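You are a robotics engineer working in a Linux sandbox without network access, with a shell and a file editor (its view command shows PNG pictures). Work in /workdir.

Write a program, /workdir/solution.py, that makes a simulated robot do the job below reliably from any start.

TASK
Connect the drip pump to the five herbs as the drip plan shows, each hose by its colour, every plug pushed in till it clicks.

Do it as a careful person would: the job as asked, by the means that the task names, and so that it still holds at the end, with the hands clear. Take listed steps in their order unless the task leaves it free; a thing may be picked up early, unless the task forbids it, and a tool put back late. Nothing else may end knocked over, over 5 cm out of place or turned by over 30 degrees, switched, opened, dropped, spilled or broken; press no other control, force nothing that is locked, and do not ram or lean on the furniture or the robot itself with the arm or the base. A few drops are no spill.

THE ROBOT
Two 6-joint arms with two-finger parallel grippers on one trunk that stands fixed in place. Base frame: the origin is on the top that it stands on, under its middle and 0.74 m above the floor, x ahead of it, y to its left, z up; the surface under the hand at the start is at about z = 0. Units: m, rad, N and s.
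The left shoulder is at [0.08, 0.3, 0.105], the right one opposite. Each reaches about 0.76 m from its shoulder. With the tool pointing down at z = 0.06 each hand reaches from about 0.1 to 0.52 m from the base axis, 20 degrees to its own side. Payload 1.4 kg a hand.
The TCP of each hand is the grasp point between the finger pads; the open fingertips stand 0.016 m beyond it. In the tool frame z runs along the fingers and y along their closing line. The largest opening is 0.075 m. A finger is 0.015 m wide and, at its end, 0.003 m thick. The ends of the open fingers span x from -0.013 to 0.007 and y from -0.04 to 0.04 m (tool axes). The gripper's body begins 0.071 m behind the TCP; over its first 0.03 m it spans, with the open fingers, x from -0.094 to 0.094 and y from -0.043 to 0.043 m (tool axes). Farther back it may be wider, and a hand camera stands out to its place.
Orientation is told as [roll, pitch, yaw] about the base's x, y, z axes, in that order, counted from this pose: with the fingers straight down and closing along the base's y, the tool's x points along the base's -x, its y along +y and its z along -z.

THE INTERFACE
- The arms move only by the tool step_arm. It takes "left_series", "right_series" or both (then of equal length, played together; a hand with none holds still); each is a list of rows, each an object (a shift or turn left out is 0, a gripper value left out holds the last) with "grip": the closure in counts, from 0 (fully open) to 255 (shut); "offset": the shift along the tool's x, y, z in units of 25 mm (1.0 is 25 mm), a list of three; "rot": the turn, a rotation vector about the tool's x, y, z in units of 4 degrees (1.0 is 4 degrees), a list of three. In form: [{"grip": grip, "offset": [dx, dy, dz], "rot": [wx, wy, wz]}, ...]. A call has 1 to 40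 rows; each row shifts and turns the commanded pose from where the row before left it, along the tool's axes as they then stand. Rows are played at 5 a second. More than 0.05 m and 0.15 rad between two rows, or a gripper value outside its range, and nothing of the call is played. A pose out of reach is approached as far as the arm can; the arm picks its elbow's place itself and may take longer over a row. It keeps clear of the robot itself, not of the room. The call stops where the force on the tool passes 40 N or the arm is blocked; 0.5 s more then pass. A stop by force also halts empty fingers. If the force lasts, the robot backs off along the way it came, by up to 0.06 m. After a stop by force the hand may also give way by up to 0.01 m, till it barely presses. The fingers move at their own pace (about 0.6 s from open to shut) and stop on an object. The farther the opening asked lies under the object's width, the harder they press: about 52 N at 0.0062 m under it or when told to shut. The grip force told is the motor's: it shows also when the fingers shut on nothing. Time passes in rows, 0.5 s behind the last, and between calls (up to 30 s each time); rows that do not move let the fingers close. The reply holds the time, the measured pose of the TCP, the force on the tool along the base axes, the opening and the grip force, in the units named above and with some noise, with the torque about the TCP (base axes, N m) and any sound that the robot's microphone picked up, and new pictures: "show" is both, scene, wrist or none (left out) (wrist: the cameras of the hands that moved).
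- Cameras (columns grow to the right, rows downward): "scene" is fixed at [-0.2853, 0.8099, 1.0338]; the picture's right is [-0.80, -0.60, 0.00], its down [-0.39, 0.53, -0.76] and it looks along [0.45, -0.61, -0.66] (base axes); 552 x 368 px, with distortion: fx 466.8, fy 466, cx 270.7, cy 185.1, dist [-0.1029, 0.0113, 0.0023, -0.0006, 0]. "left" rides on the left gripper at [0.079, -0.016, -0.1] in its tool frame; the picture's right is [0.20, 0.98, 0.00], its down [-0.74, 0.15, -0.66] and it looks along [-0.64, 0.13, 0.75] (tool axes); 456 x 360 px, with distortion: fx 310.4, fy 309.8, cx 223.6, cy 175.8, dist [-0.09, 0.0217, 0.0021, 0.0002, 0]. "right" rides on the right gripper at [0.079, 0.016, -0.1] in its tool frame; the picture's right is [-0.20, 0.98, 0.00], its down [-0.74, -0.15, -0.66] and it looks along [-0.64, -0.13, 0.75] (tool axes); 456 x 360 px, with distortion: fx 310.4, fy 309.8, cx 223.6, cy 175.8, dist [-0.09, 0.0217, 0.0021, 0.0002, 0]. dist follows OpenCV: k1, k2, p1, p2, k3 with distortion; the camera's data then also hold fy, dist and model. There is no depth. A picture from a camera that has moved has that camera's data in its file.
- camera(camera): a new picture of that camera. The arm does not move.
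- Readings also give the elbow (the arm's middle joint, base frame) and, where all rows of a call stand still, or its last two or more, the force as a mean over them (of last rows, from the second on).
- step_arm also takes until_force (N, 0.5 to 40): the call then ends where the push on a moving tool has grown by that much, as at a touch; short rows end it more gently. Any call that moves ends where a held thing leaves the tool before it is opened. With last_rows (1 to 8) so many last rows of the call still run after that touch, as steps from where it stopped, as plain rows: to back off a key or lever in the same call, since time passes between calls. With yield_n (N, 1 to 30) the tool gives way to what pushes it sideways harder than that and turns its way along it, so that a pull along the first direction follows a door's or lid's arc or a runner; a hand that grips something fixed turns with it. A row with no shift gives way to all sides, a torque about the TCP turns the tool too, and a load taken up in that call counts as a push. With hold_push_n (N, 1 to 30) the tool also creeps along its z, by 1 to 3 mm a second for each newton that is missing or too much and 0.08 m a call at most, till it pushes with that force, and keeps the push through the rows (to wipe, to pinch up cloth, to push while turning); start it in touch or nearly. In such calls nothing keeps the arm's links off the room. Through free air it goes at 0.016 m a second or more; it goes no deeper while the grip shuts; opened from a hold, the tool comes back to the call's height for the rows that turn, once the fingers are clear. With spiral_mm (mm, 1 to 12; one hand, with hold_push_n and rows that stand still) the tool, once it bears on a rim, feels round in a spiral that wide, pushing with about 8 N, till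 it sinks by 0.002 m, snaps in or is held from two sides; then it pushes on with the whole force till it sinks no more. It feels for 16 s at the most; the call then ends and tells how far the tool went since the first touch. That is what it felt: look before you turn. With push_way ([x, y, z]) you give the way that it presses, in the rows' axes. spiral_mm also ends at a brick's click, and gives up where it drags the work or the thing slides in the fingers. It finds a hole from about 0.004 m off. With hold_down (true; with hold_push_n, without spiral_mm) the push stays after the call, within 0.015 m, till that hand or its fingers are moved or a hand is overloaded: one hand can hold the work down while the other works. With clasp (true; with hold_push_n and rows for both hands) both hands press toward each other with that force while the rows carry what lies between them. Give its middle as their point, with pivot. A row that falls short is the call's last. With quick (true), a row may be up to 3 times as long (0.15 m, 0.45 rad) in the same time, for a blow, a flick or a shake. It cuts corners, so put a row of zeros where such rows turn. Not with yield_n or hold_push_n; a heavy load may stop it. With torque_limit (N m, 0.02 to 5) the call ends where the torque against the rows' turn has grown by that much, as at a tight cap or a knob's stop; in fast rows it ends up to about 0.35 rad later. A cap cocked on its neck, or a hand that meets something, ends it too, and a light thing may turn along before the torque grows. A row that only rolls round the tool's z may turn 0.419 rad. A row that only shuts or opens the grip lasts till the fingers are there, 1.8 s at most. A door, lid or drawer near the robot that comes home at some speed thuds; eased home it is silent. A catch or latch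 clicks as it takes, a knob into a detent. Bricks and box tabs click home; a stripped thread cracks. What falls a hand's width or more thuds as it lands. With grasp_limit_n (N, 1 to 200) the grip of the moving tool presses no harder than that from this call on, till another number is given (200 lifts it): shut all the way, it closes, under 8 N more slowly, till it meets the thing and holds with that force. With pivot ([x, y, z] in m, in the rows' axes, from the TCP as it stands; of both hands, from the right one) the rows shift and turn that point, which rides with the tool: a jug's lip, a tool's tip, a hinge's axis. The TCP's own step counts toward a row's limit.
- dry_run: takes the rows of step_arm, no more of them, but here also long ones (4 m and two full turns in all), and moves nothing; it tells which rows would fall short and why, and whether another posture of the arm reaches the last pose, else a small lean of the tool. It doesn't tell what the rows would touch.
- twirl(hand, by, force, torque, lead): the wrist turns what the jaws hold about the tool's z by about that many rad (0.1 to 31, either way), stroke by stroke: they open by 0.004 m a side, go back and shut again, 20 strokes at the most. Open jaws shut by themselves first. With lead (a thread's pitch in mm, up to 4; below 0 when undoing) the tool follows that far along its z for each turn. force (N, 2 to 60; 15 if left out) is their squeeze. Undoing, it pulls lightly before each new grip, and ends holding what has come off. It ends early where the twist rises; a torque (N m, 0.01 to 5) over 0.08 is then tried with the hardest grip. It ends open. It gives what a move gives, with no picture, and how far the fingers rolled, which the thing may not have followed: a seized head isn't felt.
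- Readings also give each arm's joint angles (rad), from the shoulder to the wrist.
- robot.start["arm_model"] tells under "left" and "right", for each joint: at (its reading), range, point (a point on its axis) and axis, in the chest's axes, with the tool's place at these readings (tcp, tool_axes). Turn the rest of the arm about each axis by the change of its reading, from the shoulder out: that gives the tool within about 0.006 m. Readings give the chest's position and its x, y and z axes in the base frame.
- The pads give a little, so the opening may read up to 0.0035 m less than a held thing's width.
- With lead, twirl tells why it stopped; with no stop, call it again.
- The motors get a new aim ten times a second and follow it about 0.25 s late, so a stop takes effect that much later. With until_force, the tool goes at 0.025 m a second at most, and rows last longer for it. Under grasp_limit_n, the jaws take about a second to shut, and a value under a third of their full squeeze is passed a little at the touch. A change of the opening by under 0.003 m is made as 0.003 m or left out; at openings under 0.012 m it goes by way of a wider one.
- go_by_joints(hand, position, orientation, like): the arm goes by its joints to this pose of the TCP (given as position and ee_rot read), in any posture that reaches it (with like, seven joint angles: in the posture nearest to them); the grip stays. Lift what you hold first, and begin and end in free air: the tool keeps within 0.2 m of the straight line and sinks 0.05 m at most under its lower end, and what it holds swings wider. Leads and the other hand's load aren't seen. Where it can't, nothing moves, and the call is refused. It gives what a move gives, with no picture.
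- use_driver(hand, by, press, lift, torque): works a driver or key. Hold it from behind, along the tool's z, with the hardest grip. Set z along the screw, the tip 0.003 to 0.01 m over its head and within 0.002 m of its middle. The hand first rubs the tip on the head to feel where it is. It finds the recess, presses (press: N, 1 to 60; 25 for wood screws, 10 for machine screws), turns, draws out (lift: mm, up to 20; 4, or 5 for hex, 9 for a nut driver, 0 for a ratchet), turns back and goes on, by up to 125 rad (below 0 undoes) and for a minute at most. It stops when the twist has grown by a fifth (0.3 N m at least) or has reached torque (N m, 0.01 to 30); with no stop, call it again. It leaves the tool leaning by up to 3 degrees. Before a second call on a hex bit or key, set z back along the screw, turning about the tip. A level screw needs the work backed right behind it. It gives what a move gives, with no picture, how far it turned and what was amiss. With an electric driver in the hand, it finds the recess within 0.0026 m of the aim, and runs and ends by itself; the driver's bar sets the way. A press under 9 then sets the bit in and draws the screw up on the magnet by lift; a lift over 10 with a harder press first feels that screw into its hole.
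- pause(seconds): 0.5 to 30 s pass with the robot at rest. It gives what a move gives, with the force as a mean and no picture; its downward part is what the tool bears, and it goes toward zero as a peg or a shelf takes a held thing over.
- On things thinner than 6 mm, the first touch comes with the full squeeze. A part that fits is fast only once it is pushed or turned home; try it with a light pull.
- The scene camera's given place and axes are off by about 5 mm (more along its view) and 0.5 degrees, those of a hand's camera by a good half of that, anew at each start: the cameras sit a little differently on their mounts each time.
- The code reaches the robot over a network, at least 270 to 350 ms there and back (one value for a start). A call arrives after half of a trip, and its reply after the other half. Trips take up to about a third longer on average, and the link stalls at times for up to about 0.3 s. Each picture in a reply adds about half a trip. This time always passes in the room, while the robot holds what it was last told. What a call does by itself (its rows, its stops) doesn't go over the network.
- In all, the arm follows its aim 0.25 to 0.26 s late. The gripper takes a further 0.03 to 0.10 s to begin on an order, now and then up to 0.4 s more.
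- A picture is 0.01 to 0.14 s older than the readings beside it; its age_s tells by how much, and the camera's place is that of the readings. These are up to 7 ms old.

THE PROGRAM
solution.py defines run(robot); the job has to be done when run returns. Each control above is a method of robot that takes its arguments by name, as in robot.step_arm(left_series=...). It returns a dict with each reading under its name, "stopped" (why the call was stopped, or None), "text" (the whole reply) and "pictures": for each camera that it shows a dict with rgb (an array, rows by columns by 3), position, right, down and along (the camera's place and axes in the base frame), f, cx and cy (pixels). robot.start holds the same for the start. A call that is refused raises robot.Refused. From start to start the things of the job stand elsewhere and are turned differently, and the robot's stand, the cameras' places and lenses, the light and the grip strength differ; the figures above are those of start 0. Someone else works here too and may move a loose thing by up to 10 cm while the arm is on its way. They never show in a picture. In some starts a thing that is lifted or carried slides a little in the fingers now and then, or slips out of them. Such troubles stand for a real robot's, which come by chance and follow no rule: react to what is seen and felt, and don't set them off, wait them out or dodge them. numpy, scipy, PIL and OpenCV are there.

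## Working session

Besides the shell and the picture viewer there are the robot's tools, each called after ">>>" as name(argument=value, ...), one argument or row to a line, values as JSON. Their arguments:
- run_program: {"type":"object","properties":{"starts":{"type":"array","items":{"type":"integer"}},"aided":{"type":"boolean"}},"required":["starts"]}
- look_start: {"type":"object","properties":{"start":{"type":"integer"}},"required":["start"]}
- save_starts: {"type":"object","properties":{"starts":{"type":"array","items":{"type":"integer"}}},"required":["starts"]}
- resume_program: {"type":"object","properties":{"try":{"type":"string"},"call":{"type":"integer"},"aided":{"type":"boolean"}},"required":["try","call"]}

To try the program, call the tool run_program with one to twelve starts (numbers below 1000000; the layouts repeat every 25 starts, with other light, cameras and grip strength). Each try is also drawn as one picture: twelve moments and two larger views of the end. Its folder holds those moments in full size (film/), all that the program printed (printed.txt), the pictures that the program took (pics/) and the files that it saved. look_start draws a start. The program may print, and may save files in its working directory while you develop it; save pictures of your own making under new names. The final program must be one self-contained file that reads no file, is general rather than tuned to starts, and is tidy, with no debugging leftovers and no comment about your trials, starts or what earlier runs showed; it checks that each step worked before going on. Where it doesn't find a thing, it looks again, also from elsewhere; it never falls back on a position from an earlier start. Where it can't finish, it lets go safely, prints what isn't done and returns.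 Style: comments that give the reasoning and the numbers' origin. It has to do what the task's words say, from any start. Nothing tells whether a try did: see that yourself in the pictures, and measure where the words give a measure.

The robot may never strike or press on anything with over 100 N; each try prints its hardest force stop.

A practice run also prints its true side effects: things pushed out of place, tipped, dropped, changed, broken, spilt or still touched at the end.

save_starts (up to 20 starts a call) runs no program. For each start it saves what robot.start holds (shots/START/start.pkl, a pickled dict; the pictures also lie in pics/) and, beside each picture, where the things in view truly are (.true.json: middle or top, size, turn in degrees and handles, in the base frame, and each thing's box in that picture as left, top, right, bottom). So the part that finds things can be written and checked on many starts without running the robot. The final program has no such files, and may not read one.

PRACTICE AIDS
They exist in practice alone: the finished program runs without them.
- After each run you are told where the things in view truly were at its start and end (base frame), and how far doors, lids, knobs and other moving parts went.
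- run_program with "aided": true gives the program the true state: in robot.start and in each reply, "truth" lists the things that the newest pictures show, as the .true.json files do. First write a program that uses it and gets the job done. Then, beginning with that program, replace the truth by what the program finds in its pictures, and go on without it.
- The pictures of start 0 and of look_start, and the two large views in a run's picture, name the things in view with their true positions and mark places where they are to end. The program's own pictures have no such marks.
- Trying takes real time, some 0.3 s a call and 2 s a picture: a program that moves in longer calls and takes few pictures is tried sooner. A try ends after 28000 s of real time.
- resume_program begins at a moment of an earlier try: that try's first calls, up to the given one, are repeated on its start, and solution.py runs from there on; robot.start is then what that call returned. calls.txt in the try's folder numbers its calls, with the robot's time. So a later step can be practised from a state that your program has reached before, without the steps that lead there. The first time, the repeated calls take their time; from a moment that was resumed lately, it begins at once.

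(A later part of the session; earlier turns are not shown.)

View /workdir/tmp/p.png

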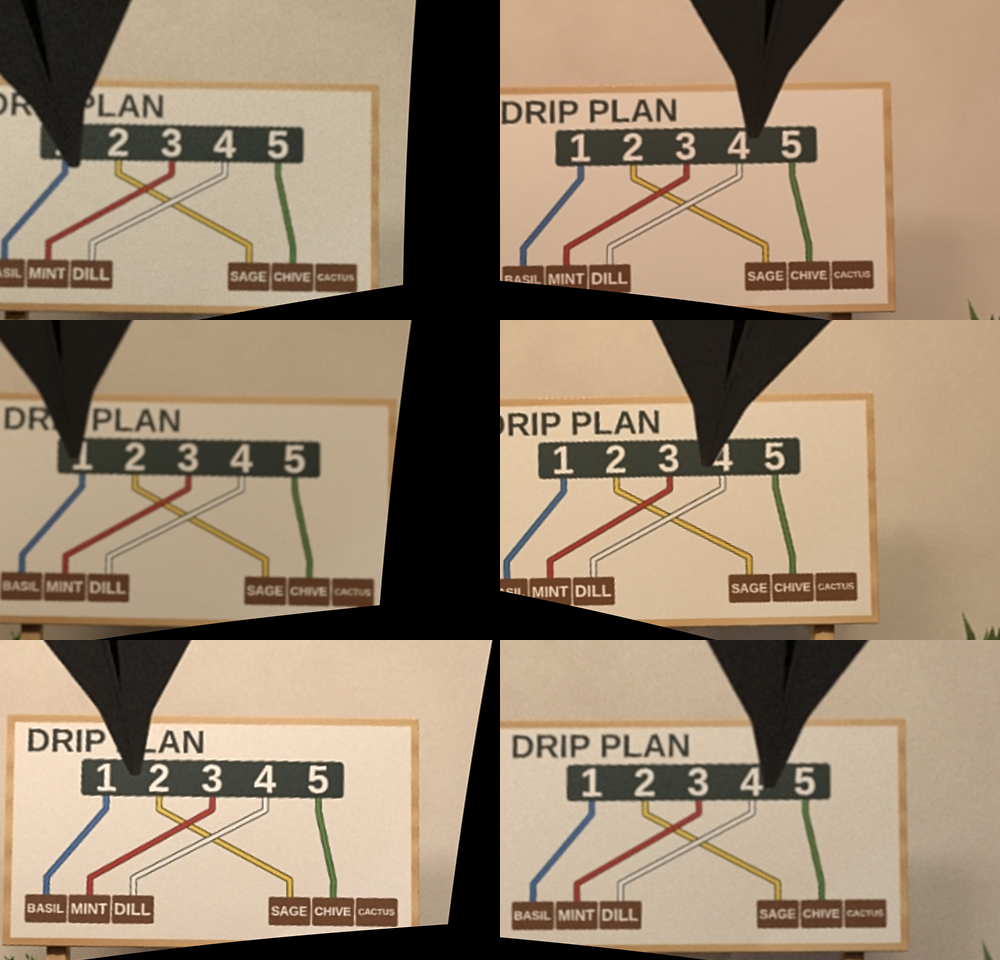

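```bash
cd /workdir && ls && ls src dev && wc -l src/* dev/* && cat src/10_head.py src/20_arm.py
```

```text
dev
pics
runs
shots
solution.py
src
start0
tmp
tools.py
dev:
base0.py
cam0.py
e1.py
e2.py
e3.py
pics.py
plug0.py
recal.py
replay.py
t1.py
t2.py
t3.py
t4.py
t5.py
t6.py
t7.py
t_grasp.py
t_restore.py
t_survey.py

src:
10_head.py
20_arm.py
30_vision.py
40_calib.py
50_motion.py
   92 src/10_head.py
  131 src/20_arm.py
  341 src/30_vision.py
  107 src/40_calib.py
  155 src/50_motion.py
   43 dev/base0.py
   41 dev/cam0.py
   34 dev/e1.py
   41 dev/e2.py
   24 dev/e3.py
   13 dev/pics.py
   78 dev/plug0.py
   18 dev/recal.py
   32 dev/replay.py
    7 dev/t1.py
   88 dev/t2.py
   19 dev/t3.py
   20 dev/t4.py
  134 dev/t5.py
   19 dev/t6.py
   31 dev/t7.py
   53 dev/t_grasp.py
   16 dev/t_restore.py
   29 dev/t_survey.py
 1566 total
"""Connect the drip pump to the herbs as the drip plan shows.

The arms' readings are off by degrees, so the program first calibrates each arm against what
its hand camera sees. It then reads the plan and takes the plugs one by one: find, grasp, line
up with the socket in the hand camera, push till it clicks, check.

Units are m, rad and N. "True" poses are calibrated ones; "read" poses are the robot's own.
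"""
import pickle  #DBG

import cv2
import numpy as np
from scipy.optimize import least_squares
from scipy.spatial.transform import Rotation

UP = np.array([0.0, 0.0, 1.0])

# The parts' sizes, measured in calibrated hand-camera pictures.
BARREL_R, BARREL_HALF = 0.008, 0.014    # a plug's coloured barrel; its middle is the plug's origin
PIN_R, PIN_END = 0.003, 0.026           # the brass pin ahead of it
COLLAR_R, COLLAR_END = 0.004, 0.021     # the black collar behind it
HOSE_R, HOSE_LENGTH = 0.003, 0.43
SOCKET_Z, PANEL_TOP = 0.050, 0.10       # pump and racks stand in one row, their fronts flush
# Places along that row, to the left of the pump's middle: outlets 1 to 5, then the six pots.
OUTLETS = [0.08, 0.04, 0.0, -0.04, -0.08]
POTS = [0.38, 0.28, 0.18, -0.18, -0.28, -0.38]
SOCKETS = np.array(OUTLETS + POTS)

# Hose colours as (log R/G, log B/G) once the grey table is made neutral; brass reads as yellow.
CHROMA = {"red": (1.15, -0.12), "green": (-0.35, -0.68), "blue": (-0.5, 0.45),
          "yellow": (0.2, -1.0)}
COLOURS = list(CHROMA) + ["white"]

# A finger's front edge slopes by 42 degrees. With the hand leaning back that much from the plug,
# the finger stays behind the barrel's front and the hand's body clears the pump's tank.
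TILT = np.radians(41)


class Trouble(Exception):
    """A step did not work out; the caller decides whether to try again."""


# ---------------------------------------------------------------------------- geometry

POINTING_DOWN = np.diag([-1.0, 1.0, -1.0])


def turn(vector):
    return cv2.Rodrigues(np.asarray(vector, float))[0]


def turn_vector(matrix):
    return Rotation.from_matrix(matrix).as_rotvec()


def wrap(angle):
    return (angle + np.pi) % (2 * np.pi) - np.pi


def heading(yaw, pitch=0.0):
    return np.array([np.cos(yaw) * np.cos(pitch), np.sin(yaw) * np.cos(pitch), np.sin(pitch)])


def hand_axes(yaw, tilt, roll=0.0):
    """Tool axes with the fingers tilted from straight down toward yaw, rolled about that heading."""
    return turn(yaw * UP) @ turn([roll, 0, 0]) @ turn([0, -tilt, 0]) @ POINTING_DOWN


class Panel:
    """The common front of the pump and the racks."""

    def __init__(self, x, y, yaw):
        self.middle = np.array([x, y, SOCKET_Z])
        self.yaw = yaw
        self.inward = heading(yaw)
        self.left = heading(yaw + np.pi / 2)

    def socket(self, index):
        return self.middle + np.multiply.outer(SOCKETS[index], self.left)

    def gap(self, points):
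        """How far points lie in front of the panel."""
        return (self.middle - points) @ self.inward

    def clearance(self, points):
        """Distance to the panel, to the tank and plants (9 mm behind it, 0.19 m high) and to the
        plan's board (0.1 m behind it)."""
        gap, z = self.gap(points), points[..., 2]
        return np.min([np.maximum(gap, z - PANEL_TOP), np.maximum(gap + 0.009, z - 0.19),
                       gap + 0.1], axis=0)


# ---------------------------------------------------------------------------- arms

class Arm:
    """One arm's kinematics, calibration and latest readings."""

    JOINTS = [0, 1, 3, 4, 5, 6]         # the readings' third joint is a dummy
    # The calibration, as prior and spread: six joint offsets, a shift of the whole arm, the
    # camera's shift and turn on its mount, and for the wrist's pitch and yaw the sag per N m and
    # the play that the hand's weight takes up.
    PRIOR = np.r_[np.zeros(15), np.radians([0.4, 1.0, 1.0, 0.5])]
    SPREAD = np.r_[np.radians([0.7, 0.5, 1.2, 2.5, 2.5, 3.0]), 0.012, 0.006, 0.006,
                   [0.003] * 3, np.radians([0.3] * 3), np.radians([0.2, 0.5, 0.3, 0.2])]
    # Measured: the joints give like springs (N m per rad), and friction makes each trail its
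    # command by a fixed angle.
    STIFFNESS = np.array([250, 250, 250, 15, 17, 15])
    FRICTION = np.array([0.0007, 0.002, 0.0015, 0.007, 0.007, 0.007])

    def __init__(self, start, name):
        self.name = name
        self.side = 1 if name == "left" else -1
        model, chest = start["arm_model"][name], np.array(start["chest position"])
        self.zero = np.array(model["at"])[self.JOINTS]
        self.limits = np.array(model["range"])[self.JOINTS]
        self.points = np.array(model["point"])[self.JOINTS] + chest
        axes = np.array(model["axis"])[self.JOINTS]
        self.axes = axes / np.linalg.norm(axes, axis=1, keepdims=True)
        self.tcp = np.array(model["tcp"]) + chest
        self.tool = Rotation.from_matrix(np.array(model["tool_axes"]).T).as_matrix()
        self.calibration = self.PRIOR.copy()
        self.table_colour = None
        self.note(start)
        self.aim_at_reading()

    def aim_at_reading(self):
        self.command, self.aim = self.q, self.read      # as joints, and as the pose rows start from
        self.slack = np.zeros(6)        # how far each joint trails its command through friction

    def note(self, reply):
        self.opening = reply[self.name + "_finger_gap"]
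        self.read = (np.array(reply[self.name + "_position"]),
                     Rotation.from_euler("xyz", reply[self.name + "_ee_rot"]).as_matrix()
                     @ POINTING_DOWN)
        # The pose is told more finely than the joints, so these are refined to agree with it.
        q = np.array(reply[self.name + "_joint angles"])[self.JOINTS]
        miss, jacobian = self.miss(q, *self.read)
        self.q = q + np.linalg.solve(jacobian.T @ jacobian + 2e-5 * np.eye(6), jacobian.T @ miss)
        self.force = np.array(reply.get(self.name + "_mean force", reply[self.name + "_ft_force"]))  #DBG

    def chain(self, q):
        """The TCP's place and axes, and a point on and the direction of each joint's axis."""
        axes, shift = np.eye(3), np.zeros(3)
        points, directions = np.empty((6, 3)), np.empty((6, 3))
        for i in range(6):
            points[i], directions[i] = axes @ self.points[i] + shift, axes @ self.axes[i]
            axes = axes @ turn(self.axes[i] * (q[i] - self.zero[i]))
            shift = points[i] - axes @ self.points[i]
        return axes @ self.tcp + shift, axes @ self.tool, points, directions

    def wrist_load(self, q):
        """The weight's torque on the wrist's pitch and yaw joints, from rough link masses."""
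        place, axes, points, directions = self.chain(q)
        masses = np.array([0.45, 0.4, 0.6])
        centres = np.array([(points[3] + points[4]) / 2, points[5], place + axes @ [-0.04, 0, -0.11]])
        return np.array([np.cross(masses[j - 3:] @ (centres[j - 3:] - points[j]), -9.8 * UP)
                         @ directions[j] for j in (3, 4)])

    @staticmethod
    def joint_error(load, calibration):
        error = calibration[:6].copy()
        error[3:5] += calibration[15:17] * load + calibration[17:19] * np.tanh(load / 0.05)
        return error

    def true_pose(self, q):
        place, axes, _, _ = self.chain(q + self.joint_error(self.wrist_load(q), self.calibration))
        return place + self.calibration[6:9], axes

    @property
    def pose(self):
        return self.true_pose(self.q)

    def miss(self, q, place, axes):
        """What posture q lacks of a pose, and the Jacobian; turns count with a lever of 0.1 m."""
        at, now, points, directions = self.chain(q)
        return (np.r_[place - at, 0.1 * turn_vector(axes @ now.T)],
                np.vstack([np.cross(directions, at - points).T, 0.1 * directions.T]))

    def solve(self, place, axes, q, margin=0.04):
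        """Joint readings that give this true pose, or come nearest to it, and the miss left."""
        q = np.array(q, float)
        low, high = self.limits[:, 0] + margin, self.limits[:, 1] - margin
        low[2] = 0.3                    # a straight elbow is a singularity
        for step in range(40):
            if step % 3 == 0:
                error = self.joint_error(self.wrist_load(q), self.calibration)
            miss, jacobian = self.miss(q + error, place - self.calibration[6:9], axes)
            pull = jacobian.T @ miss
            jacobian[:, ((q <= low) & (pull < 0)) | ((q >= high) & (pull > 0))] = 0
            change = np.linalg.solve(jacobian.T @ jacobian + 2e-5 * np.eye(6), jacobian.T @ miss)
            size = np.abs(change).max()
            q = np.clip(q + change * 0.5 / max(size, 0.5), low, high)
            if size < 2e-4 and step % 3 == 0:
                break
        return q, np.linalg.norm(miss)

    def reach(self, place, axes):
        """As solve, from a posture that faces the place with the wrist turned toward the goal."""
        base = self.points[0]
        bearing = np.arctan2(place[1] - base[1], place[0] - base[0])
        forward = -axes[:, 0] + axes[:, 2]
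        twist = wrap(np.arctan2(forward[1], forward[0]) - bearing)
        return self.solve(place, axes, [bearing * self.axes[0, 2], 0.3, 1.7, 1.0, 1.57,
                                        np.clip(twist * self.side, -2, 2)])

    def outline(self, q, opening):
        """Points on the hand's outline: the fingertips first, then the rest."""
        place, axes, points, directions = self.chain(
            q + self.joint_error(self.wrist_load(q), self.calibration))
        half = opening / 2
        corners = [(0.007, half + 0.003, 0.016), (-0.005, half + 0.003, 0.016),
                   (-0.025, half + 0.008, -0.009), (-0.049, half + 0.014, -0.027),
                   (0.007, half + 0.012, -0.02), (0.007, 0.043, -0.06), (0.01, 0.043, -0.09),
                   (-0.09, 0.043, -0.06), (-0.094, 0.043, -0.1), (-0.075, 0.03, -0.19)]
        local = [(x, s * y, z) for x, y, z in corners for s in (1, -1)]
        # The camera is a 25 mm cube on a stalk.
        local += [(0.085 + x, y - 0.017 * self.side, -0.105 + z)
                  for x, z in ((0.015, 0.012), (0.015, -0.015)) for y in (-0.013, 0.013)]
        # The wrist's yaw motor sticks out 0.055 m along its axis.
        motor = points[4] + 0.055 * self.side * directions[4] + 0.03 * np.r_[np.eye(3), -np.eye(3)]
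        return np.vstack([place + np.array(local) @ axes.T, motor]) + self.calibration[6:9]
```

```bash
cd /workdir && cat src/30_vision.py
```

```text
# ---------------------------------------------------------------------------- pictures

class View:
    """A picture with its camera's true pose."""

    def __init__(self, picture, arm=None):
        self.rgb = picture["rgb"]
        self.height, self.width = self.rgb.shape[:2]
        self.matrix = np.array([[picture["f"], 0, picture["cx"]], [0, picture["fy"], picture["cy"]],
                                [0, 0, 1.0]])
        self.focal = picture["f"]
        self.distortion = np.array(picture["dist"], float)
        axes = Rotation.from_matrix(np.array([picture[k] for k in ("right", "down", "along")]).T)
        self.read = (np.array(picture["position"], float), axes.as_matrix())
        self.place, self.axes = self.read
        self.arm = arm
        self._shades = self._slopes = None
        if arm:
            self.q, self.load, self.opening = arm.q, arm.wrist_load(arm.q), arm.opening
            self.plain_tool = arm.chain(arm.q)[:2]
            self.calibrate(arm.calibration)

    def calibrate(self, calibration):
        """Work out where the hand and its camera truly were."""
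        place, axes, _, _ = self.arm.chain(self.q + self.arm.joint_error(self.load, calibration))
        place = place + calibration[6:9]
        change = axes @ self.plain_tool[1].T
        self.tool = (place, axes)
        self.place = place + change @ (self.read[0] - self.plain_tool[0]) + axes @ calibration[9:12]
        self.axes = turn(axes @ calibration[12:15]) @ change @ self.read[1]

    def project(self, points):
        local = (np.atleast_2d(points) - self.place) @ self.axes
        x, y = (local[:, :2] / np.maximum(local[:, 2:], 1e-4)).T
        k1, k2, p1, p2, k3 = self.distortion
        r2 = np.minimum(x * x + y * y, 1.5)     # the lens model only holds within the picture
        radial = 1 + k1 * r2 + k2 * r2 ** 2 + k3 * r2 ** 3
        x, y = np.clip(x, -5, 5), np.clip(y, -5, 5)
        bent = np.c_[x * radial + 2 * p1 * x * y + p2 * (r2 + 2 * x * x),
                     y * radial + 2 * p2 * x * y + p1 * (r2 + 2 * y * y)]
        return bent * np.diag(self.matrix)[:2] + self.matrix[:2, 2]

    def rays(self, pixels):
        flat = cv2.undistortPoints(np.asarray(pixels, float).reshape(-1, 1, 2), self.matrix,
                                   self.distortion).reshape(-1, 2)
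        rays = np.c_[flat, np.ones(len(flat))] @ self.axes.T
        return rays / np.linalg.norm(rays, axis=1, keepdims=True)

    def hit(self, pixels, point, normal=UP):
        """Where the pixels' rays meet a plane; far away for rays that don't."""
        rays = self.rays(pixels)
        length = (point - self.place) @ normal / (rays @ normal + 1e-12)
        return self.place + rays * np.where(length > 0, length, 100.0)[:, None]

    def margin(self, pixels):
        """How far pixels lie inside the picture."""
        return np.minimum(pixels, [self.width - 1, self.height - 1] - pixels).min(axis=-1)

    def table_colour(self):
        """The colour of the bare table between the robot and the racks, if enough of it shows."""
        rows, columns = np.mgrid[2:self.height:4, 2:self.width:4].reshape(2, -1)
        points = self.hit(np.c_[columns, rows], np.zeros(3))
        on_table = (points[:, 0] > 0.1) & (points[:, 0] < 0.38) & (np.abs(points[:, 1]) < 0.5)
        colours = cv2.blur(self.rgb, (3, 3))[rows, columns][on_table] + 4.0
        colours = colours[(colours.min(axis=1) > 65) & (colours.max(axis=1) < 1.5 * colours.min(axis=1))]
        return np.median(colours, axis=0) if len(colours) > 150 else None

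    @property
    def shades(self):
        """For each hose colour, and for "dark", a map from 0 to 1 of how much a pixel is of it."""
        if self._shades is None:
            neutral = self.arm.table_colour if self.arm else self.table_colour()
            pixels = (cv2.GaussianBlur(self.rgb.astype(np.float32), (0, 0), 0.6) + 4) \
                / neutral.astype(np.float32)
            a, b = np.log(pixels[..., 0] / pixels[..., 1]), np.log(pixels[..., 2] / pixels[..., 1])
            value, saturation = pixels.max(axis=2), np.hypot(a, b)
            shades = {"dark": np.clip((0.6 - value) / 0.25, 0, 1)}
            for colour, (ca, cb) in CHROMA.items():
                # A pixel on an edge lies on the line from grey to the colour; wood and pots lie off it.
                size = np.hypot(ca, cb)
                share, off = (a * ca + b * cb) / size ** 2, np.abs(a * cb - b * ca) / size
                shades[colour] = (np.clip((share - 0.2) / 0.5, 0, 1)
                                  * np.clip((0.17 + 0.12 * share - off) / 0.08, 0, 1)
                                  * np.clip((value - 0.15) / 0.1, 0, 1))
            # White is told from the table by being 1.5 times as bright as the table around it.
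            grey = pixels.mean(axis=2)
            table = np.where((saturation < 0.15) & (grey > 0.55), grey, 1.0)[::4, ::4]
            table = cv2.medianBlur(np.clip(table * 100, 0, 255).astype(np.uint8), 27) / 100
            table = cv2.resize(table, (self.width, self.height))
            shades["white"] = (np.clip((grey / table - 1.05) / 0.25, 0, 1)
                               * np.clip((0.25 - saturation) / 0.1, 0, 1))
            self._shades = shades
        return self._shades

    def slopes(self, points, outward):
        """At points of an outline: how steeply each colour's logarithm changes per pixel across
        the outline (outward) and along it."""
        if self._slopes is None:
            image = cv2.GaussianBlur(np.log(self.rgb.astype(np.float32) + 25), (0, 0), 0.9)
            self._slopes = [cv2.Sobel(image, cv2.CV_32F, *order, scale=1 / 8) for order in ((1, 0), (0, 1))]
        shape = points.shape[:2] + (2,)
        pixels = self.project(points.reshape(-1, 3)).reshape(shape)
        # The outline's normals hardly differ between the poses tried, so one set serves all.
        normal = self.project(points[0] + 0.0005 * outward) - pixels[0]
        normal /= np.linalg.norm(normal, axis=1, keepdims=True) + 1e-9
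        right, down = (cv2.remap(slope, pixels.astype(np.float32), None, cv2.INTER_LINEAR)
                       for slope in self._slopes)
        return (right * normal[:, :1] + down * normal[:, 1:], down * normal[:, :1] - right * normal[:, 1:])


def best_of(score, size, count=1500):
    """The vector that scores best under a unit normal prior, and its score. Edges give many narrow
    peaks, so this draws samples and narrows down on the best (cross-entropy search)."""
    random = np.random.default_rng(0)
    mean, covariance = np.zeros(size), np.eye(size)
    samples = np.zeros((0, size))
    for draw in (4 * count, count, count, count, count, count // 2, count // 2, count // 2):
        samples = np.vstack([samples, random.multivariate_normal(mean, covariance, draw)])
        scores = score(samples)
        order = np.argsort(0.004 * np.square(samples).sum(axis=1) - scores)[:max(draw // 60, 20)]
        samples = samples[order]
        mean, covariance = samples[:10].mean(axis=0), 1.5 * np.cov(samples.T) + 1e-5 * np.eye(size)
    return samples[0], scores[order[0]]


def find_fingertips(view):
    """Pixels of the open fingers' two tips, where they stand out against a bright ground."""
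    value = cv2.GaussianBlur(view.rgb.max(axis=2).astype(np.float32), (0, 0), 0.6)
    tips = []
    for column, row in view.project(view.tool[0] + FINGERTIPS @ view.tool[1].T).round().astype(int):
        patch = cv2.resize(value[row - 16:row + 24, column - 24:column + 24], None, fx=4, fy=4)
        dark, bright = np.percentile(patch, [5, 75])
        _, labels = cv2.connectedComponents((patch < (dark + bright) / 2).astype(np.uint8))
        finger = np.bincount(labels[-1], minlength=2)[1:].argmax() + 1
        rows, columns = np.nonzero(labels == finger)
        if bright < 1.4 * dark or len(rows) < 400 or rows.min() == 0:
            return None
        end = rows < rows.min() + 12
        tips.append((np.array([columns[end].mean(), rows[end].mean()]) + 0.5) / 4 - 0.5
                    + [column - 24, row - 16])
    return np.array(tips)


# What find_fingertips marks, in the tool frame: just inside each finger's rear corner.
FINGERTIPS = np.array([[0.006, -0.0388, 0.0152], [0.006, 0.0388, 0.0152]])


def find_rings(view):
    """Pixels of the sockets' middles: bright ellipses with a dark hole in the middle."""
    grey = cv2.GaussianBlur(view.rgb.astype(np.float32).mean(axis=2), (0, 0), 0.6)
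    groups = []
    for level in (45, 55, 70, 85, 105, 130, 160):       # the rings are metal and vary in brightness
        contours, tree = cv2.findContours((grey > level).astype(np.uint8), cv2.RETR_CCOMP,
                                          cv2.CHAIN_APPROX_NONE)
        for contour, (_, _, hole, parent) in zip(contours, tree[0] if contours else []):
            if parent >= 0 or hole < 0 or not 15 <= len(contour) <= 200:
                continue
            middle, (short, long), _ = cv2.fitEllipse(contour)
            if (short > 0.4 * long
                    and abs(cv2.contourArea(contour) / (np.pi * short * long / 4) - 1) < 0.06
                    and np.linalg.norm(contours[hole].reshape(-1, 2).mean(axis=0) - middle) < 0.1 * long):
                same = [g for g in groups if np.linalg.norm(np.subtract(g[0], middle)) < 3]
                if same:
                    same[0].append(middle)
                else:
                    groups.append([middle])
    return np.array([np.median(g, axis=0) for g in groups]).reshape(-1, 2)


class Plug:
    """A plug's colour, the middle of its barrel and the way that its pin points."""

    def __init__(self, colour, place, axis):
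        self.colour, self.place, self.axis = colour, place, axis

    @property
    def yaw(self):
        return np.arctan2(self.axis[1], self.axis[0])

    @property
    def pitch(self):
        return np.arcsin(self.axis[2])


class PlugPatch:
    """The pixels around a plug in one view, to be compared with the plug's silhouette."""

    def __init__(self, view, colour, place):
        self.view, self.colour = view, colour
        self.pixel = np.linalg.norm(place - view.place) / view.focal       # its size at the plug
        column, row = view.project(place)[0].round().astype(int)
        reach = int(0.039 / self.pixel) + 2
        step = max(1, reach // 24)
        rows, columns = np.mgrid[row - reach:row + reach + 1:step,
                                 column - reach:column + reach + 1:step].reshape(2, -1)
        inside = view.margin(np.c_[columns, rows]) >= 0
        rows, columns = rows[inside], columns[inside]
        self.rays = view.rays(np.c_[columns, rows]) if len(rows) else np.zeros((0, 3))
        seen = {name: shade[rows, columns] for name, shade in view.shades.items()}
        self.own, self.brass, self.dark = seen[colour], seen["yellow"], seen["dark"]
        # Fingers and other hoses may hide the plug, so their pixels tell little.
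        hiding = [shade for name, shade in seen.items() if name not in (colour, "yellow")]
        self.weight = 1 - 0.8 * np.max(hiding, axis=0)

    def cover(self, place, axis, blur=0.5):
        """How much of each pixel the barrel, the pin, the collar and the hose's end take."""
        offset = self.view.place - place
        cosine = self.rays @ axis
        sine = np.sqrt(np.maximum(1 - cosine ** 2, 1e-6))
        across = np.abs(self.rays @ np.cross(offset, axis)) / sine
        along = (offset @ axis - cosine * (self.rays @ offset)) / sine

        def cylinder(start, end, radius, bevel):
            cap = np.sqrt(np.maximum((radius - bevel) ** 2 - across ** 2, 0)) * np.abs(cosine)
            side = across - radius + bevel
            ends = np.maximum((start + bevel) * sine - along, along - (end - bevel) * sine) - cap
            outside = (np.hypot(np.maximum(side, 0), np.maximum(ends, 0))
                       + np.minimum(np.maximum(side, ends), 0) - bevel)
            return 1 / (1 + np.exp(np.clip(outside / (blur * self.pixel), -30, 30)))

        parts = [cylinder(BARREL_HALF, PIN_END, PIN_R, 0.002),
                 cylinder(-BARREL_HALF, BARREL_HALF, BARREL_R, 0.002),
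                 cylinder(-COLLAR_END, -BARREL_HALF, COLLAR_R, 0.0005),
                 cylinder(-COLLAR_END - 0.006, -COLLAR_END, HOSE_R, 0.0005)]
        free = 1.0
        for i in range(4) if offset @ axis > 0 else range(3, -1, -1):     # nearer parts hide the rest
            parts[i], free = parts[i] * free, free * (1 - parts[i])
        return parts

    def misfit(self, place, axis, blur=0.5):
        pin, barrel, collar, hose = self.cover(place, axis, blur)
        if self.colour == "yellow":
            return np.r_[self.weight * (pin + barrel + hose - self.own), 0.7 * collar * (1 - self.dark)]
        return np.r_[self.weight * (barrel + hose - self.own), self.weight * (pin - self.brass),
                     0.7 * collar * (1 - self.dark)]

    def match(self, place, axis):
        """The shares of the barrel, the pin and the collar that have their colours."""
        pin, barrel, collar, _ = self.cover(place, axis)
        return [part @ shade / max(part.sum(), 1.0)
                for part, shade in ((barrel, self.own), (pin, self.brass), (collar, self.dark))]


def find_plugs(view, colour, panel):
    """The plugs of one colour that lie on the table in this view."""
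    # A barrel is where the colour is 16 mm wide; the hose is only 6 mm.
    width = cv2.distanceTransform((view.shades[colour] > 0.4).astype(np.uint8), cv2.DIST_L2, 5)
    smooth = cv2.GaussianBlur(width, (0, 0), 1.0)
    rows, columns = np.nonzero((smooth >= cv2.dilate(smooth, np.ones((5, 5)))) & (width > 1.5))
    if not len(rows):
        return []
    places = view.hit(np.c_[columns, rows], BARREL_R * UP)
    sizes = width[rows, columns] * ((places - view.place) @ view.axes[:, 2]) / view.focal / BARREL_R
    likely = ((sizes > 0.6) & (sizes < 1.6) & (panel.gap(places) > -0.015) & (places[:, 0] > -0.05)
              & (np.abs(places[:, 1]) < 0.7))
    plugs, tried = [], []
    for i in sorted(np.flatnonzero(likely), key=lambda i: -sizes[i]):
        if any(np.linalg.norm(places[i] - p) < 0.012 for p in tried):
            continue
        tried.append(places[i])
        patch = PlugPatch(view, colour, places[i])
        yaw = min(np.radians(np.arange(0, 360, 20)),
                  key=lambda y: np.square(patch.misfit(places[i], heading(y), 1.0)).sum())
        fits = [least_squares(lambda v: patch.misfit(np.r_[v[:2], BARREL_R], heading(v[2])),
                              [*places[i][:2], y], x_scale=[0.002, 0.002, 0.1], max_nfev=12, ftol=1e-3)
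                for y in (yaw, yaw + np.pi)]
        best = min(fits, key=lambda fit: fit.cost).x
        plug = Plug(colour, np.r_[best[:2], BARREL_R], heading(best[2]))
        plug.barrel, plug.pin, plug.collar = patch.match(plug.place, plug.axis)
        plug.view, plug.pixel = view, view.project(plug.place)[0]
        plug.whole = view.margin(view.project(
            plug.place + np.outer([PIN_END, -COLLAR_END], plug.axis))).min() > 0
        plug.range = np.linalg.norm(plug.place - view.place)
        if plug.barrel > 0.5 and max(plug.pin, plug.collar) > 0.2 \
                and all(np.linalg.norm(plug.place - p.place) > 0.015 for p in plugs):
            plugs.append(plug)
    return plugs


def plug_outline():
    """Points on the edges that a plug shows from behind, as (distance along it, radius, angle
    round it); angle 0 faces the camera. The hose hides the rear rim's far side."""
    arcs = [(0.0118, 0.0079, -80, 80, 17), (-0.0125, 0.0079, 85, 150, 9), (-0.0125, 0.0079, 210, 275, 9),
            (-BARREL_HALF, 0.0047, -115, 115, 19), (-COLLAR_END, HOSE_R, -95, 95, 11)]
    points = [(along, radius, angle) for along, radius, first, last, count in arcs
              for angle in np.radians(np.linspace(first, last, count))]
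    points += [(along, 0.0079, side * np.pi / 2) for along in np.linspace(-0.008, 0.008, 4) for side in (1, -1)]
    return np.array(points).T


def fit_plug(views, guess, spread):
    """A plug's full pose from close views from behind, by its edges, as the hand's shadow spoils
    its colour. spread is how far it may be from the guess: along, across, up, in yaw and pitch."""
    frame = turn(guess.yaw * UP) @ turn([0, -guess.pitch, 0])
    along, radius, angle = plug_outline()

    def poses(samples):
        change = samples * spread
        return guess.place + change[:, :3] @ frame.T, heading(change[:, 3], change[:, 4]).T @ frame.T

    def score(samples):
        places, axes = poses(samples)
        total = 0
        for view in views:
            sideways = np.cross(axes, view.place - places)
            sideways /= np.linalg.norm(sideways, axis=1, keepdims=True)
            outward = (np.cross(sideways, axes)[:, None] * np.cos(angle)[:, None]
                       + sideways[:, None] * np.sin(angle)[:, None])
            points = places[:, None] + axes[:, None] * along[:, None] + outward * radius[:, None]
            across, lengthwise = (np.linalg.norm(s, axis=2) for s in view.slopes(points, outward[0]))
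            edge = np.maximum(across - lengthwise, 0)
            total = total + (edge / (edge + 0.08)).mean(axis=1)
        return total / len(views)

    best, quality = best_of(score, 5)
    places, axes = poses(best[None])
    plug = Plug(guess.colour, places[0], axes[0])
    plug.quality = quality
    return plug


def fit_sockets(view, panel, sockets, spread):
    """How far these sockets lie from where they are expected, by their rings' outer (8.5 mm) and
    inner (3.5 mm) edges, and the share of those edges found. spread: inward, leftward, upward."""
    angle = np.radians(np.r_[np.arange(0, 360, 12), np.arange(0, 360, 30)])
    radius = np.r_[[0.0085] * 30, [0.0035] * 12]
    radial = np.outer(np.cos(angle), panel.left) + np.outer(np.sin(angle), UP)
    outline = (sockets[:, None] + radial * radius[:, None]).reshape(-1, 3)
    to_bright = np.tile(radial * np.where(radius > 0.005, -1, 1)[:, None], (len(sockets), 1))
    frame = np.array([panel.inward, panel.left, UP])

    def score(samples):
        points = outline + (samples * spread @ frame)[:, None]
        across, lengthwise = (s.mean(axis=2) for s in view.slopes(points, to_bright))
        edge = np.maximum(across - np.abs(lengthwise), 0)
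        return (edge / (edge + 0.08)).mean(axis=1) * len(sockets)

    best, quality = best_of(score, 3, count=400)
    return best * spread @ frame, quality
```

```bash
cd /workdir && cat src/40_calib.py src/50_motion.py
```

```text
# ---------------------------------------------------------------------------- calibration

class Adjustment:
    """Fits the arms' calibrations and the panel's place to the plugs and sockets seen in many
    views. The plugs fix the table's plane, the sockets' spacing fixes the scale, and the open
    fingertips tie each camera to its hand."""

    def __init__(self, arms, views, panel):
        self.arms, self.views, self.panel = arms, views, panel
        self.rings = [find_rings(view) for view in views]
        self.tips = [find_fingertips(view) if view.opening > 0.07 else None for view in views]
        self.ring_marks = [(np.zeros(0, int), np.zeros((0, 2))) for _ in views]
        self.plug_marks = [[] for _ in views]
        self.plugs = []
        seen = [(i, plug) for i, view in enumerate(views) for colour in COLOURS
                for plug in find_plugs(view, colour, Panel(panel.middle[0] + 0.05, 0, 0))
                if plug.whole and plug.barrel > 0.7 and plug.range < 0.55]
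        # Uncalibrated views agree within 0.12 m, and a hose's two ends lie far wider apart.
        for i, plug in sorted(seen, key=lambda item: item[1].range):
            same = [k for k, other in enumerate(self.plugs) if other.colour == plug.colour
                    and np.linalg.norm(other.place - plug.place) < 0.12]
            if not same:
                self.plugs.append(plug)
            self.plug_marks[i].append((same[0] if same else len(self.plugs) - 1, plug.pixel))

    def match_rings(self):
        """Place the row of sockets by vote, then name each ring seen."""
        hits = [view.hit(rings, SOCKET_Z * UP) for view, rings in zip(self.views, self.rings) if len(rings)]
        if sum(map(len, hits)) < 12:
            raise Trouble("too few sockets were seen")
        x = np.median(np.vstack(hits)[:, 0])
        best = None
        for yaw in np.radians(np.arange(-12, 12.1, 1.5)):
            panel = Panel(x, 0, yaw)
            points = np.vstack([view.hit(rings, panel.middle, panel.inward)
                                for view, rings in zip(self.views, self.rings) if len(rings)])
            along = (points[np.abs(points[:, 2] - SOCKET_Z) < 0.02] - panel.middle) @ panel.left
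            for shift in np.arange(-0.2, 0.2, 0.003):
                off = np.abs(along[:, None] - shift - SOCKETS).min(axis=1)
                votes = np.maximum(1 - off / 0.015, 0).sum()
                if best is None or votes > best[0]:
                    best = (votes, Panel(*(panel.middle + shift * panel.left)[:2], yaw))
        self.panel = best[1]
        self.name_rings(0.018)

    def name_rings(self, tolerance):
        sockets = self.panel.socket(slice(None))
        for i, (view, rings) in enumerate(zip(self.views, self.rings)):
            if len(rings):
                points = view.hit(rings, self.panel.middle, self.panel.inward)
                off = np.linalg.norm(points[:, None] - sockets, axis=2)
                near = off.min(axis=1) < tolerance
                self.ring_marks[i] = (off.argmin(axis=1)[near], rings[near])

    def fit(self, *losses):
        """Returns the median error in pixels of each arm's views."""
        size = len(Arm.PRIOR)
        count = size * len(self.arms)
        prior = np.r_[np.tile(Arm.PRIOR, len(self.arms)), self.panel.middle[:2],
                      self.panel.yaw, np.ravel([[*plug.place[:2], BARREL_R] for plug in self.plugs])]
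        # A plug may lie on another hose, so its height is only nearly known.
        spread = np.r_[np.tile(Arm.SPREAD, len(self.arms)), 0.1, 0.1, 0.1,
                       np.tile([0.2, 0.2, 0.0006], len(self.plugs))]
        values = prior.copy()
        values[:count] = np.concatenate([arm.calibration for arm in self.arms])
        posed = {}

        def errors(values):
            sockets = Panel(*values[count:count + 3]).socket(slice(None))
            plugs = values[count + 3:].reshape(-1, 3)
            result = []
            for view, marks, (names, rings), tips in zip(self.views, self.plug_marks, self.ring_marks,
                                                         self.tips):
                calibration = values[size * self.arms.index(view.arm):][:size]
                if posed.get(view) != calibration.tobytes():
                    posed[view] = calibration.tobytes()
                    view.calibrate(calibration)
                points = [sockets[names]] + [plugs[k] for k, _ in marks]
                pixels = [rings] + [pixel for _, pixel in marks]
                if tips is not None:
                    points.append(view.tool[0] + FINGERTIPS @ view.tool[1].T)
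                    pixels.append(tips)
                result.append((view.project(np.vstack(points)) - np.vstack(pixels)).ravel())
            return result

        # Marks are good to half a pixel; the robust loss drops a plug that was moved meanwhile.
        for loss in losses:
            values = least_squares(lambda v: np.r_[np.concatenate(errors(v)) / 0.5, (v - prior) / spread],
                                   values, x_scale=np.minimum(spread, 0.01), loss=loss, f_scale=2.5,
                                   max_nfev=15, ftol=1e-4).x
        for k, arm in enumerate(self.arms):
            arm.calibration = values[size * k:size * (k + 1)]
        self.panel = Panel(*values[count:count + 3])
        for plug, place in zip(self.plugs, values[count + 3:].reshape(-1, 3)):
            plug.place = place
        left = errors(values)
        return [np.median(np.abs(np.concatenate([e for e, view in zip(left, self.views) if view.arm is arm])))
                for arm in self.arms]

    def run(self):
        self.fit("linear", "soft_l1", "cauchy")
        self.match_rings()
        self.fit("soft_l1", "cauchy")
        self.name_rings(0.005)
        return self.fit("cauchy")


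# ---------------------------------------------------------------------------- motion

OPEN, SHUT = 0, 255


def grip_for(opening):
    return int(round(255 * (1 - opening / 0.075)))


class Rig:
    """Moves the arms through true poses, clear of the table and the panel, and takes pictures."""

    def __init__(self, robot):
        self.robot = robot
        self.arms = [Arm(robot.start, name) for name in ("left", "right")]
        self.panel = Panel(0.41, 0.0, 0.0)      # a cautious bound until it has been seen
        self.reply = robot.start
        self.heard = ""
        self.log = []  #DBG

    def other(self, arm):
        return self.arms[1 - self.arms.index(arm)]

    def take(self, reply):
        self.reply = reply
        self.heard += "".join(line for line in reply["text"].splitlines() if line.startswith("heard"))
        for arm in self.arms:
            arm.note(reply)
        self.record()  #DBG
        return reply

    def record(self):  #DBG
        self.log.append(dict(self.reply, aims=[a.aim for a in self.arms], commands=[a.command for a in self.arms], slacks=[a.slack for a in self.arms], cals=[a.calibration.copy() for a in self.arms], tabs=[a.table_colour for a in self.arms], panel=(*self.panel.middle[:2], self.panel.yaw), tag=getattr(self, "tag", "")))  #DBG
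  #DBG
    def follow(self, arm, path, grip=None, rest=0, look=False, step=0.045):
        """Command these postures in turn, in rows of at most step; rest adds rows that stand still.
        With look, it returns the hand camera's View."""
        rows = []
        for q in path:
            (place, axes), (goal, goal_axes) = arm.aim, arm.chain(q)[:2]
            rotation = turn_vector(axes.T @ goal_axes)
            count = int(max(np.linalg.norm(goal - place) / step, np.linalg.norm(rotation) / 0.14)) + 1
            for _ in range(count):
                rows.append({"offset": (axes.T @ (goal - place) / count / 0.025).tolist(),
                             "rot": (rotation / count / np.radians(4)).tolist()})
                axes = axes @ turn(rotation / count)
            arm.slack = np.clip(arm.slack + q - arm.command, -Arm.FRICTION, Arm.FRICTION)
            arm.command, arm.aim = q, (goal, goal_axes)
        rows = rows + [{} for _ in range(rest)] or [{}]
        if grip is not None:
            rows[0]["grip"] = grip
        while rows:
            now, rows = rows[:40], rows[40:]
            reply = self.take(self.robot.step_arm(**{arm.name + "_series": now},
                                                  show="wrist" if look and not rows else "none"))
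            if reply["stopped"]:
                print("   stopped:", reply["stopped"])  #DBG
                arm.aim_at_reading()
                break
        return self.look(arm) if look else None

    def look(self, arm):
        pictures = self.reply["pictures"]
        if arm.name not in pictures:
            pictures = self.robot.camera(camera=arm.name)["pictures"]
            self.reply = dict(self.reply, pictures=pictures); self.record()  #DBG
        return View(pictures[arm.name], arm)

    def reset_aim(self, arm):
        """Rows are relative to a commanded pose that the robot doesn't tell, and a stop changes it.
        One absolute move, to where the hand is, makes it known again."""
        reply = self.reply
        arm.aim_at_reading()
        try:
            self.take(self.robot.go_by_joints(hand=arm.name, position=reply[arm.name + "_position"],
                                              orientation=reply[arm.name + "_ee_rot"],
                                              like=reply[arm.name + "_joint angles"]))
        except self.robot.Refused as refusal:
            print(f"The {arm.name} arm's aim stays as it is: {refusal}")

    def clearance(self, arm, q, opening=0.03):
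        """The hand's least distances from the panel and the arms' feet, and from the table."""
        points = arm.outline(q, opening)
        feet = min(np.maximum(np.linalg.norm(points[:, :2] - a.points[0, :2], axis=1) - 0.06,
                              points[:, 2] - 0.16).min() for a in self.arms)
        return min(self.panel.clearance(points).min(), feet), points[:, 2].min()

    def line(self, arm, q, place, axes, spacing=0.02):
        """Joint readings along a straight line from posture q to a true pose."""
        start, start_axes = arm.true_pose(q)
        rotation = turn_vector(axes @ start_axes.T)
        count = int(max(np.linalg.norm(place - start) / spacing, np.linalg.norm(rotation) / 0.13)) + 1
        path = []
        for share in np.arange(1, count + 1) / count:
            q, _ = arm.solve(start + share * (place - start), turn(share * rotation) @ start_axes, q)
            path.append(q)
        return path

    def slide(self, arm, place, axes, **options):
        """A straight move to a true pose; the hand ends a few millimetres short."""
        return self.follow(arm, self.line(arm, arm.q, place, axes, spacing=0.04), **options)

    def settle(self, arm, place, axes, tolerance=0.0006, tries=4):
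        """A short straight move to a true pose, with each joint's friction taken up first, repeated
        till the readings agree. Returns what is still missing."""
        for attempt in range(tries):
            path = self.line(arm, arm.q, place, axes)
            move = path[-1] - arm.q
            # Joints that are right to about 0.2 mm at the fingers are left alone.
            wanted = np.abs(move) > [0.0006, 0.0006, 0.0006, 0.0012, 0.0012, 0.008]
            lead = arm.command - arm.q + wanted * (Arm.FRICTION * np.sign(move) - arm.slack)
            self.follow(arm, [q + lead for q in [arm.q] + path], rest=2)
            now, now_axes = arm.pose
            miss = place - now
            print("      settle", np.round(miss * 1000, 1), np.round(np.degrees(turn_vector(axes @ now_axes.T)), 1), np.round(arm.force))  #DBG
            if np.linalg.norm(miss) < tolerance or np.linalg.norm(miss) > 0.008 and attempt:
                break                   # there, or blocked
        return miss

    def sweep(self, arm, start, goal, straight):
        """Postures from start to goal, by the joints; with straight, the TCP keeps to a line."""
        ends = arm.true_pose(start)[0], arm.true_pose(goal)[0]
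        count = int(max(np.abs(goal - start).max() / 0.12, np.linalg.norm(ends[1] - ends[0]) / 0.04)) + 1
        path = []
        for share in np.arange(1, count + 1) / count:
            q = start + share * (goal - start)
            if straight:
                q, _ = arm.solve(ends[0] + share * (ends[1] - ends[0]), arm.true_pose(q)[1], q)
            path.append(q)
        return path

    def raised(self, arm, q, height):
        """The posture near q with the hand at least that high, and well back from the panel."""
        place, axes = arm.true_pose(q)
        points = arm.outline(q, 0.03)
        shift = (max(0.0, height - points[:, 2].min()) * UP
                 - max(0.0, 0.035 - self.panel.clearance(points).min()) * self.panel.inward)
        return arm.solve(place + shift, axes, q)[0]

    def route(self, arm, goal, height=0.07):
        """A path to a posture: up and back from the panel, across at that height, then down."""
        first, last = self.raised(arm, arm.q, height), self.raised(arm, goal, height)
        middle = arm.reach(np.array([0.26, 0.2 * arm.side, 0.15]), hand_axes(0, np.radians(25)))[0]
        for stops, straight in (([], True), ([], False), ([middle], False)):
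            stops = [first] + stops + [last]
            across = [q for a, b in zip(stops, stops[1:]) for q in self.sweep(arm, a, b, straight)]
            room = np.array([self.clearance(arm, q) for q in across])
            if room[:, 0].min() > 0.012 and room[:, 1].min() > height - 0.02:
                break
        path = self.sweep(arm, arm.q, first, True) + across + self.sweep(arm, last, goal, True)
        return [q for before, q in zip([arm.q] + path, path) if np.abs(q - before).max() > 1e-3] or [goal]

    def travel(self, arm, goal, height=0.07, **options):
        return self.follow(arm, self.route(arm, goal, height), **options)
```

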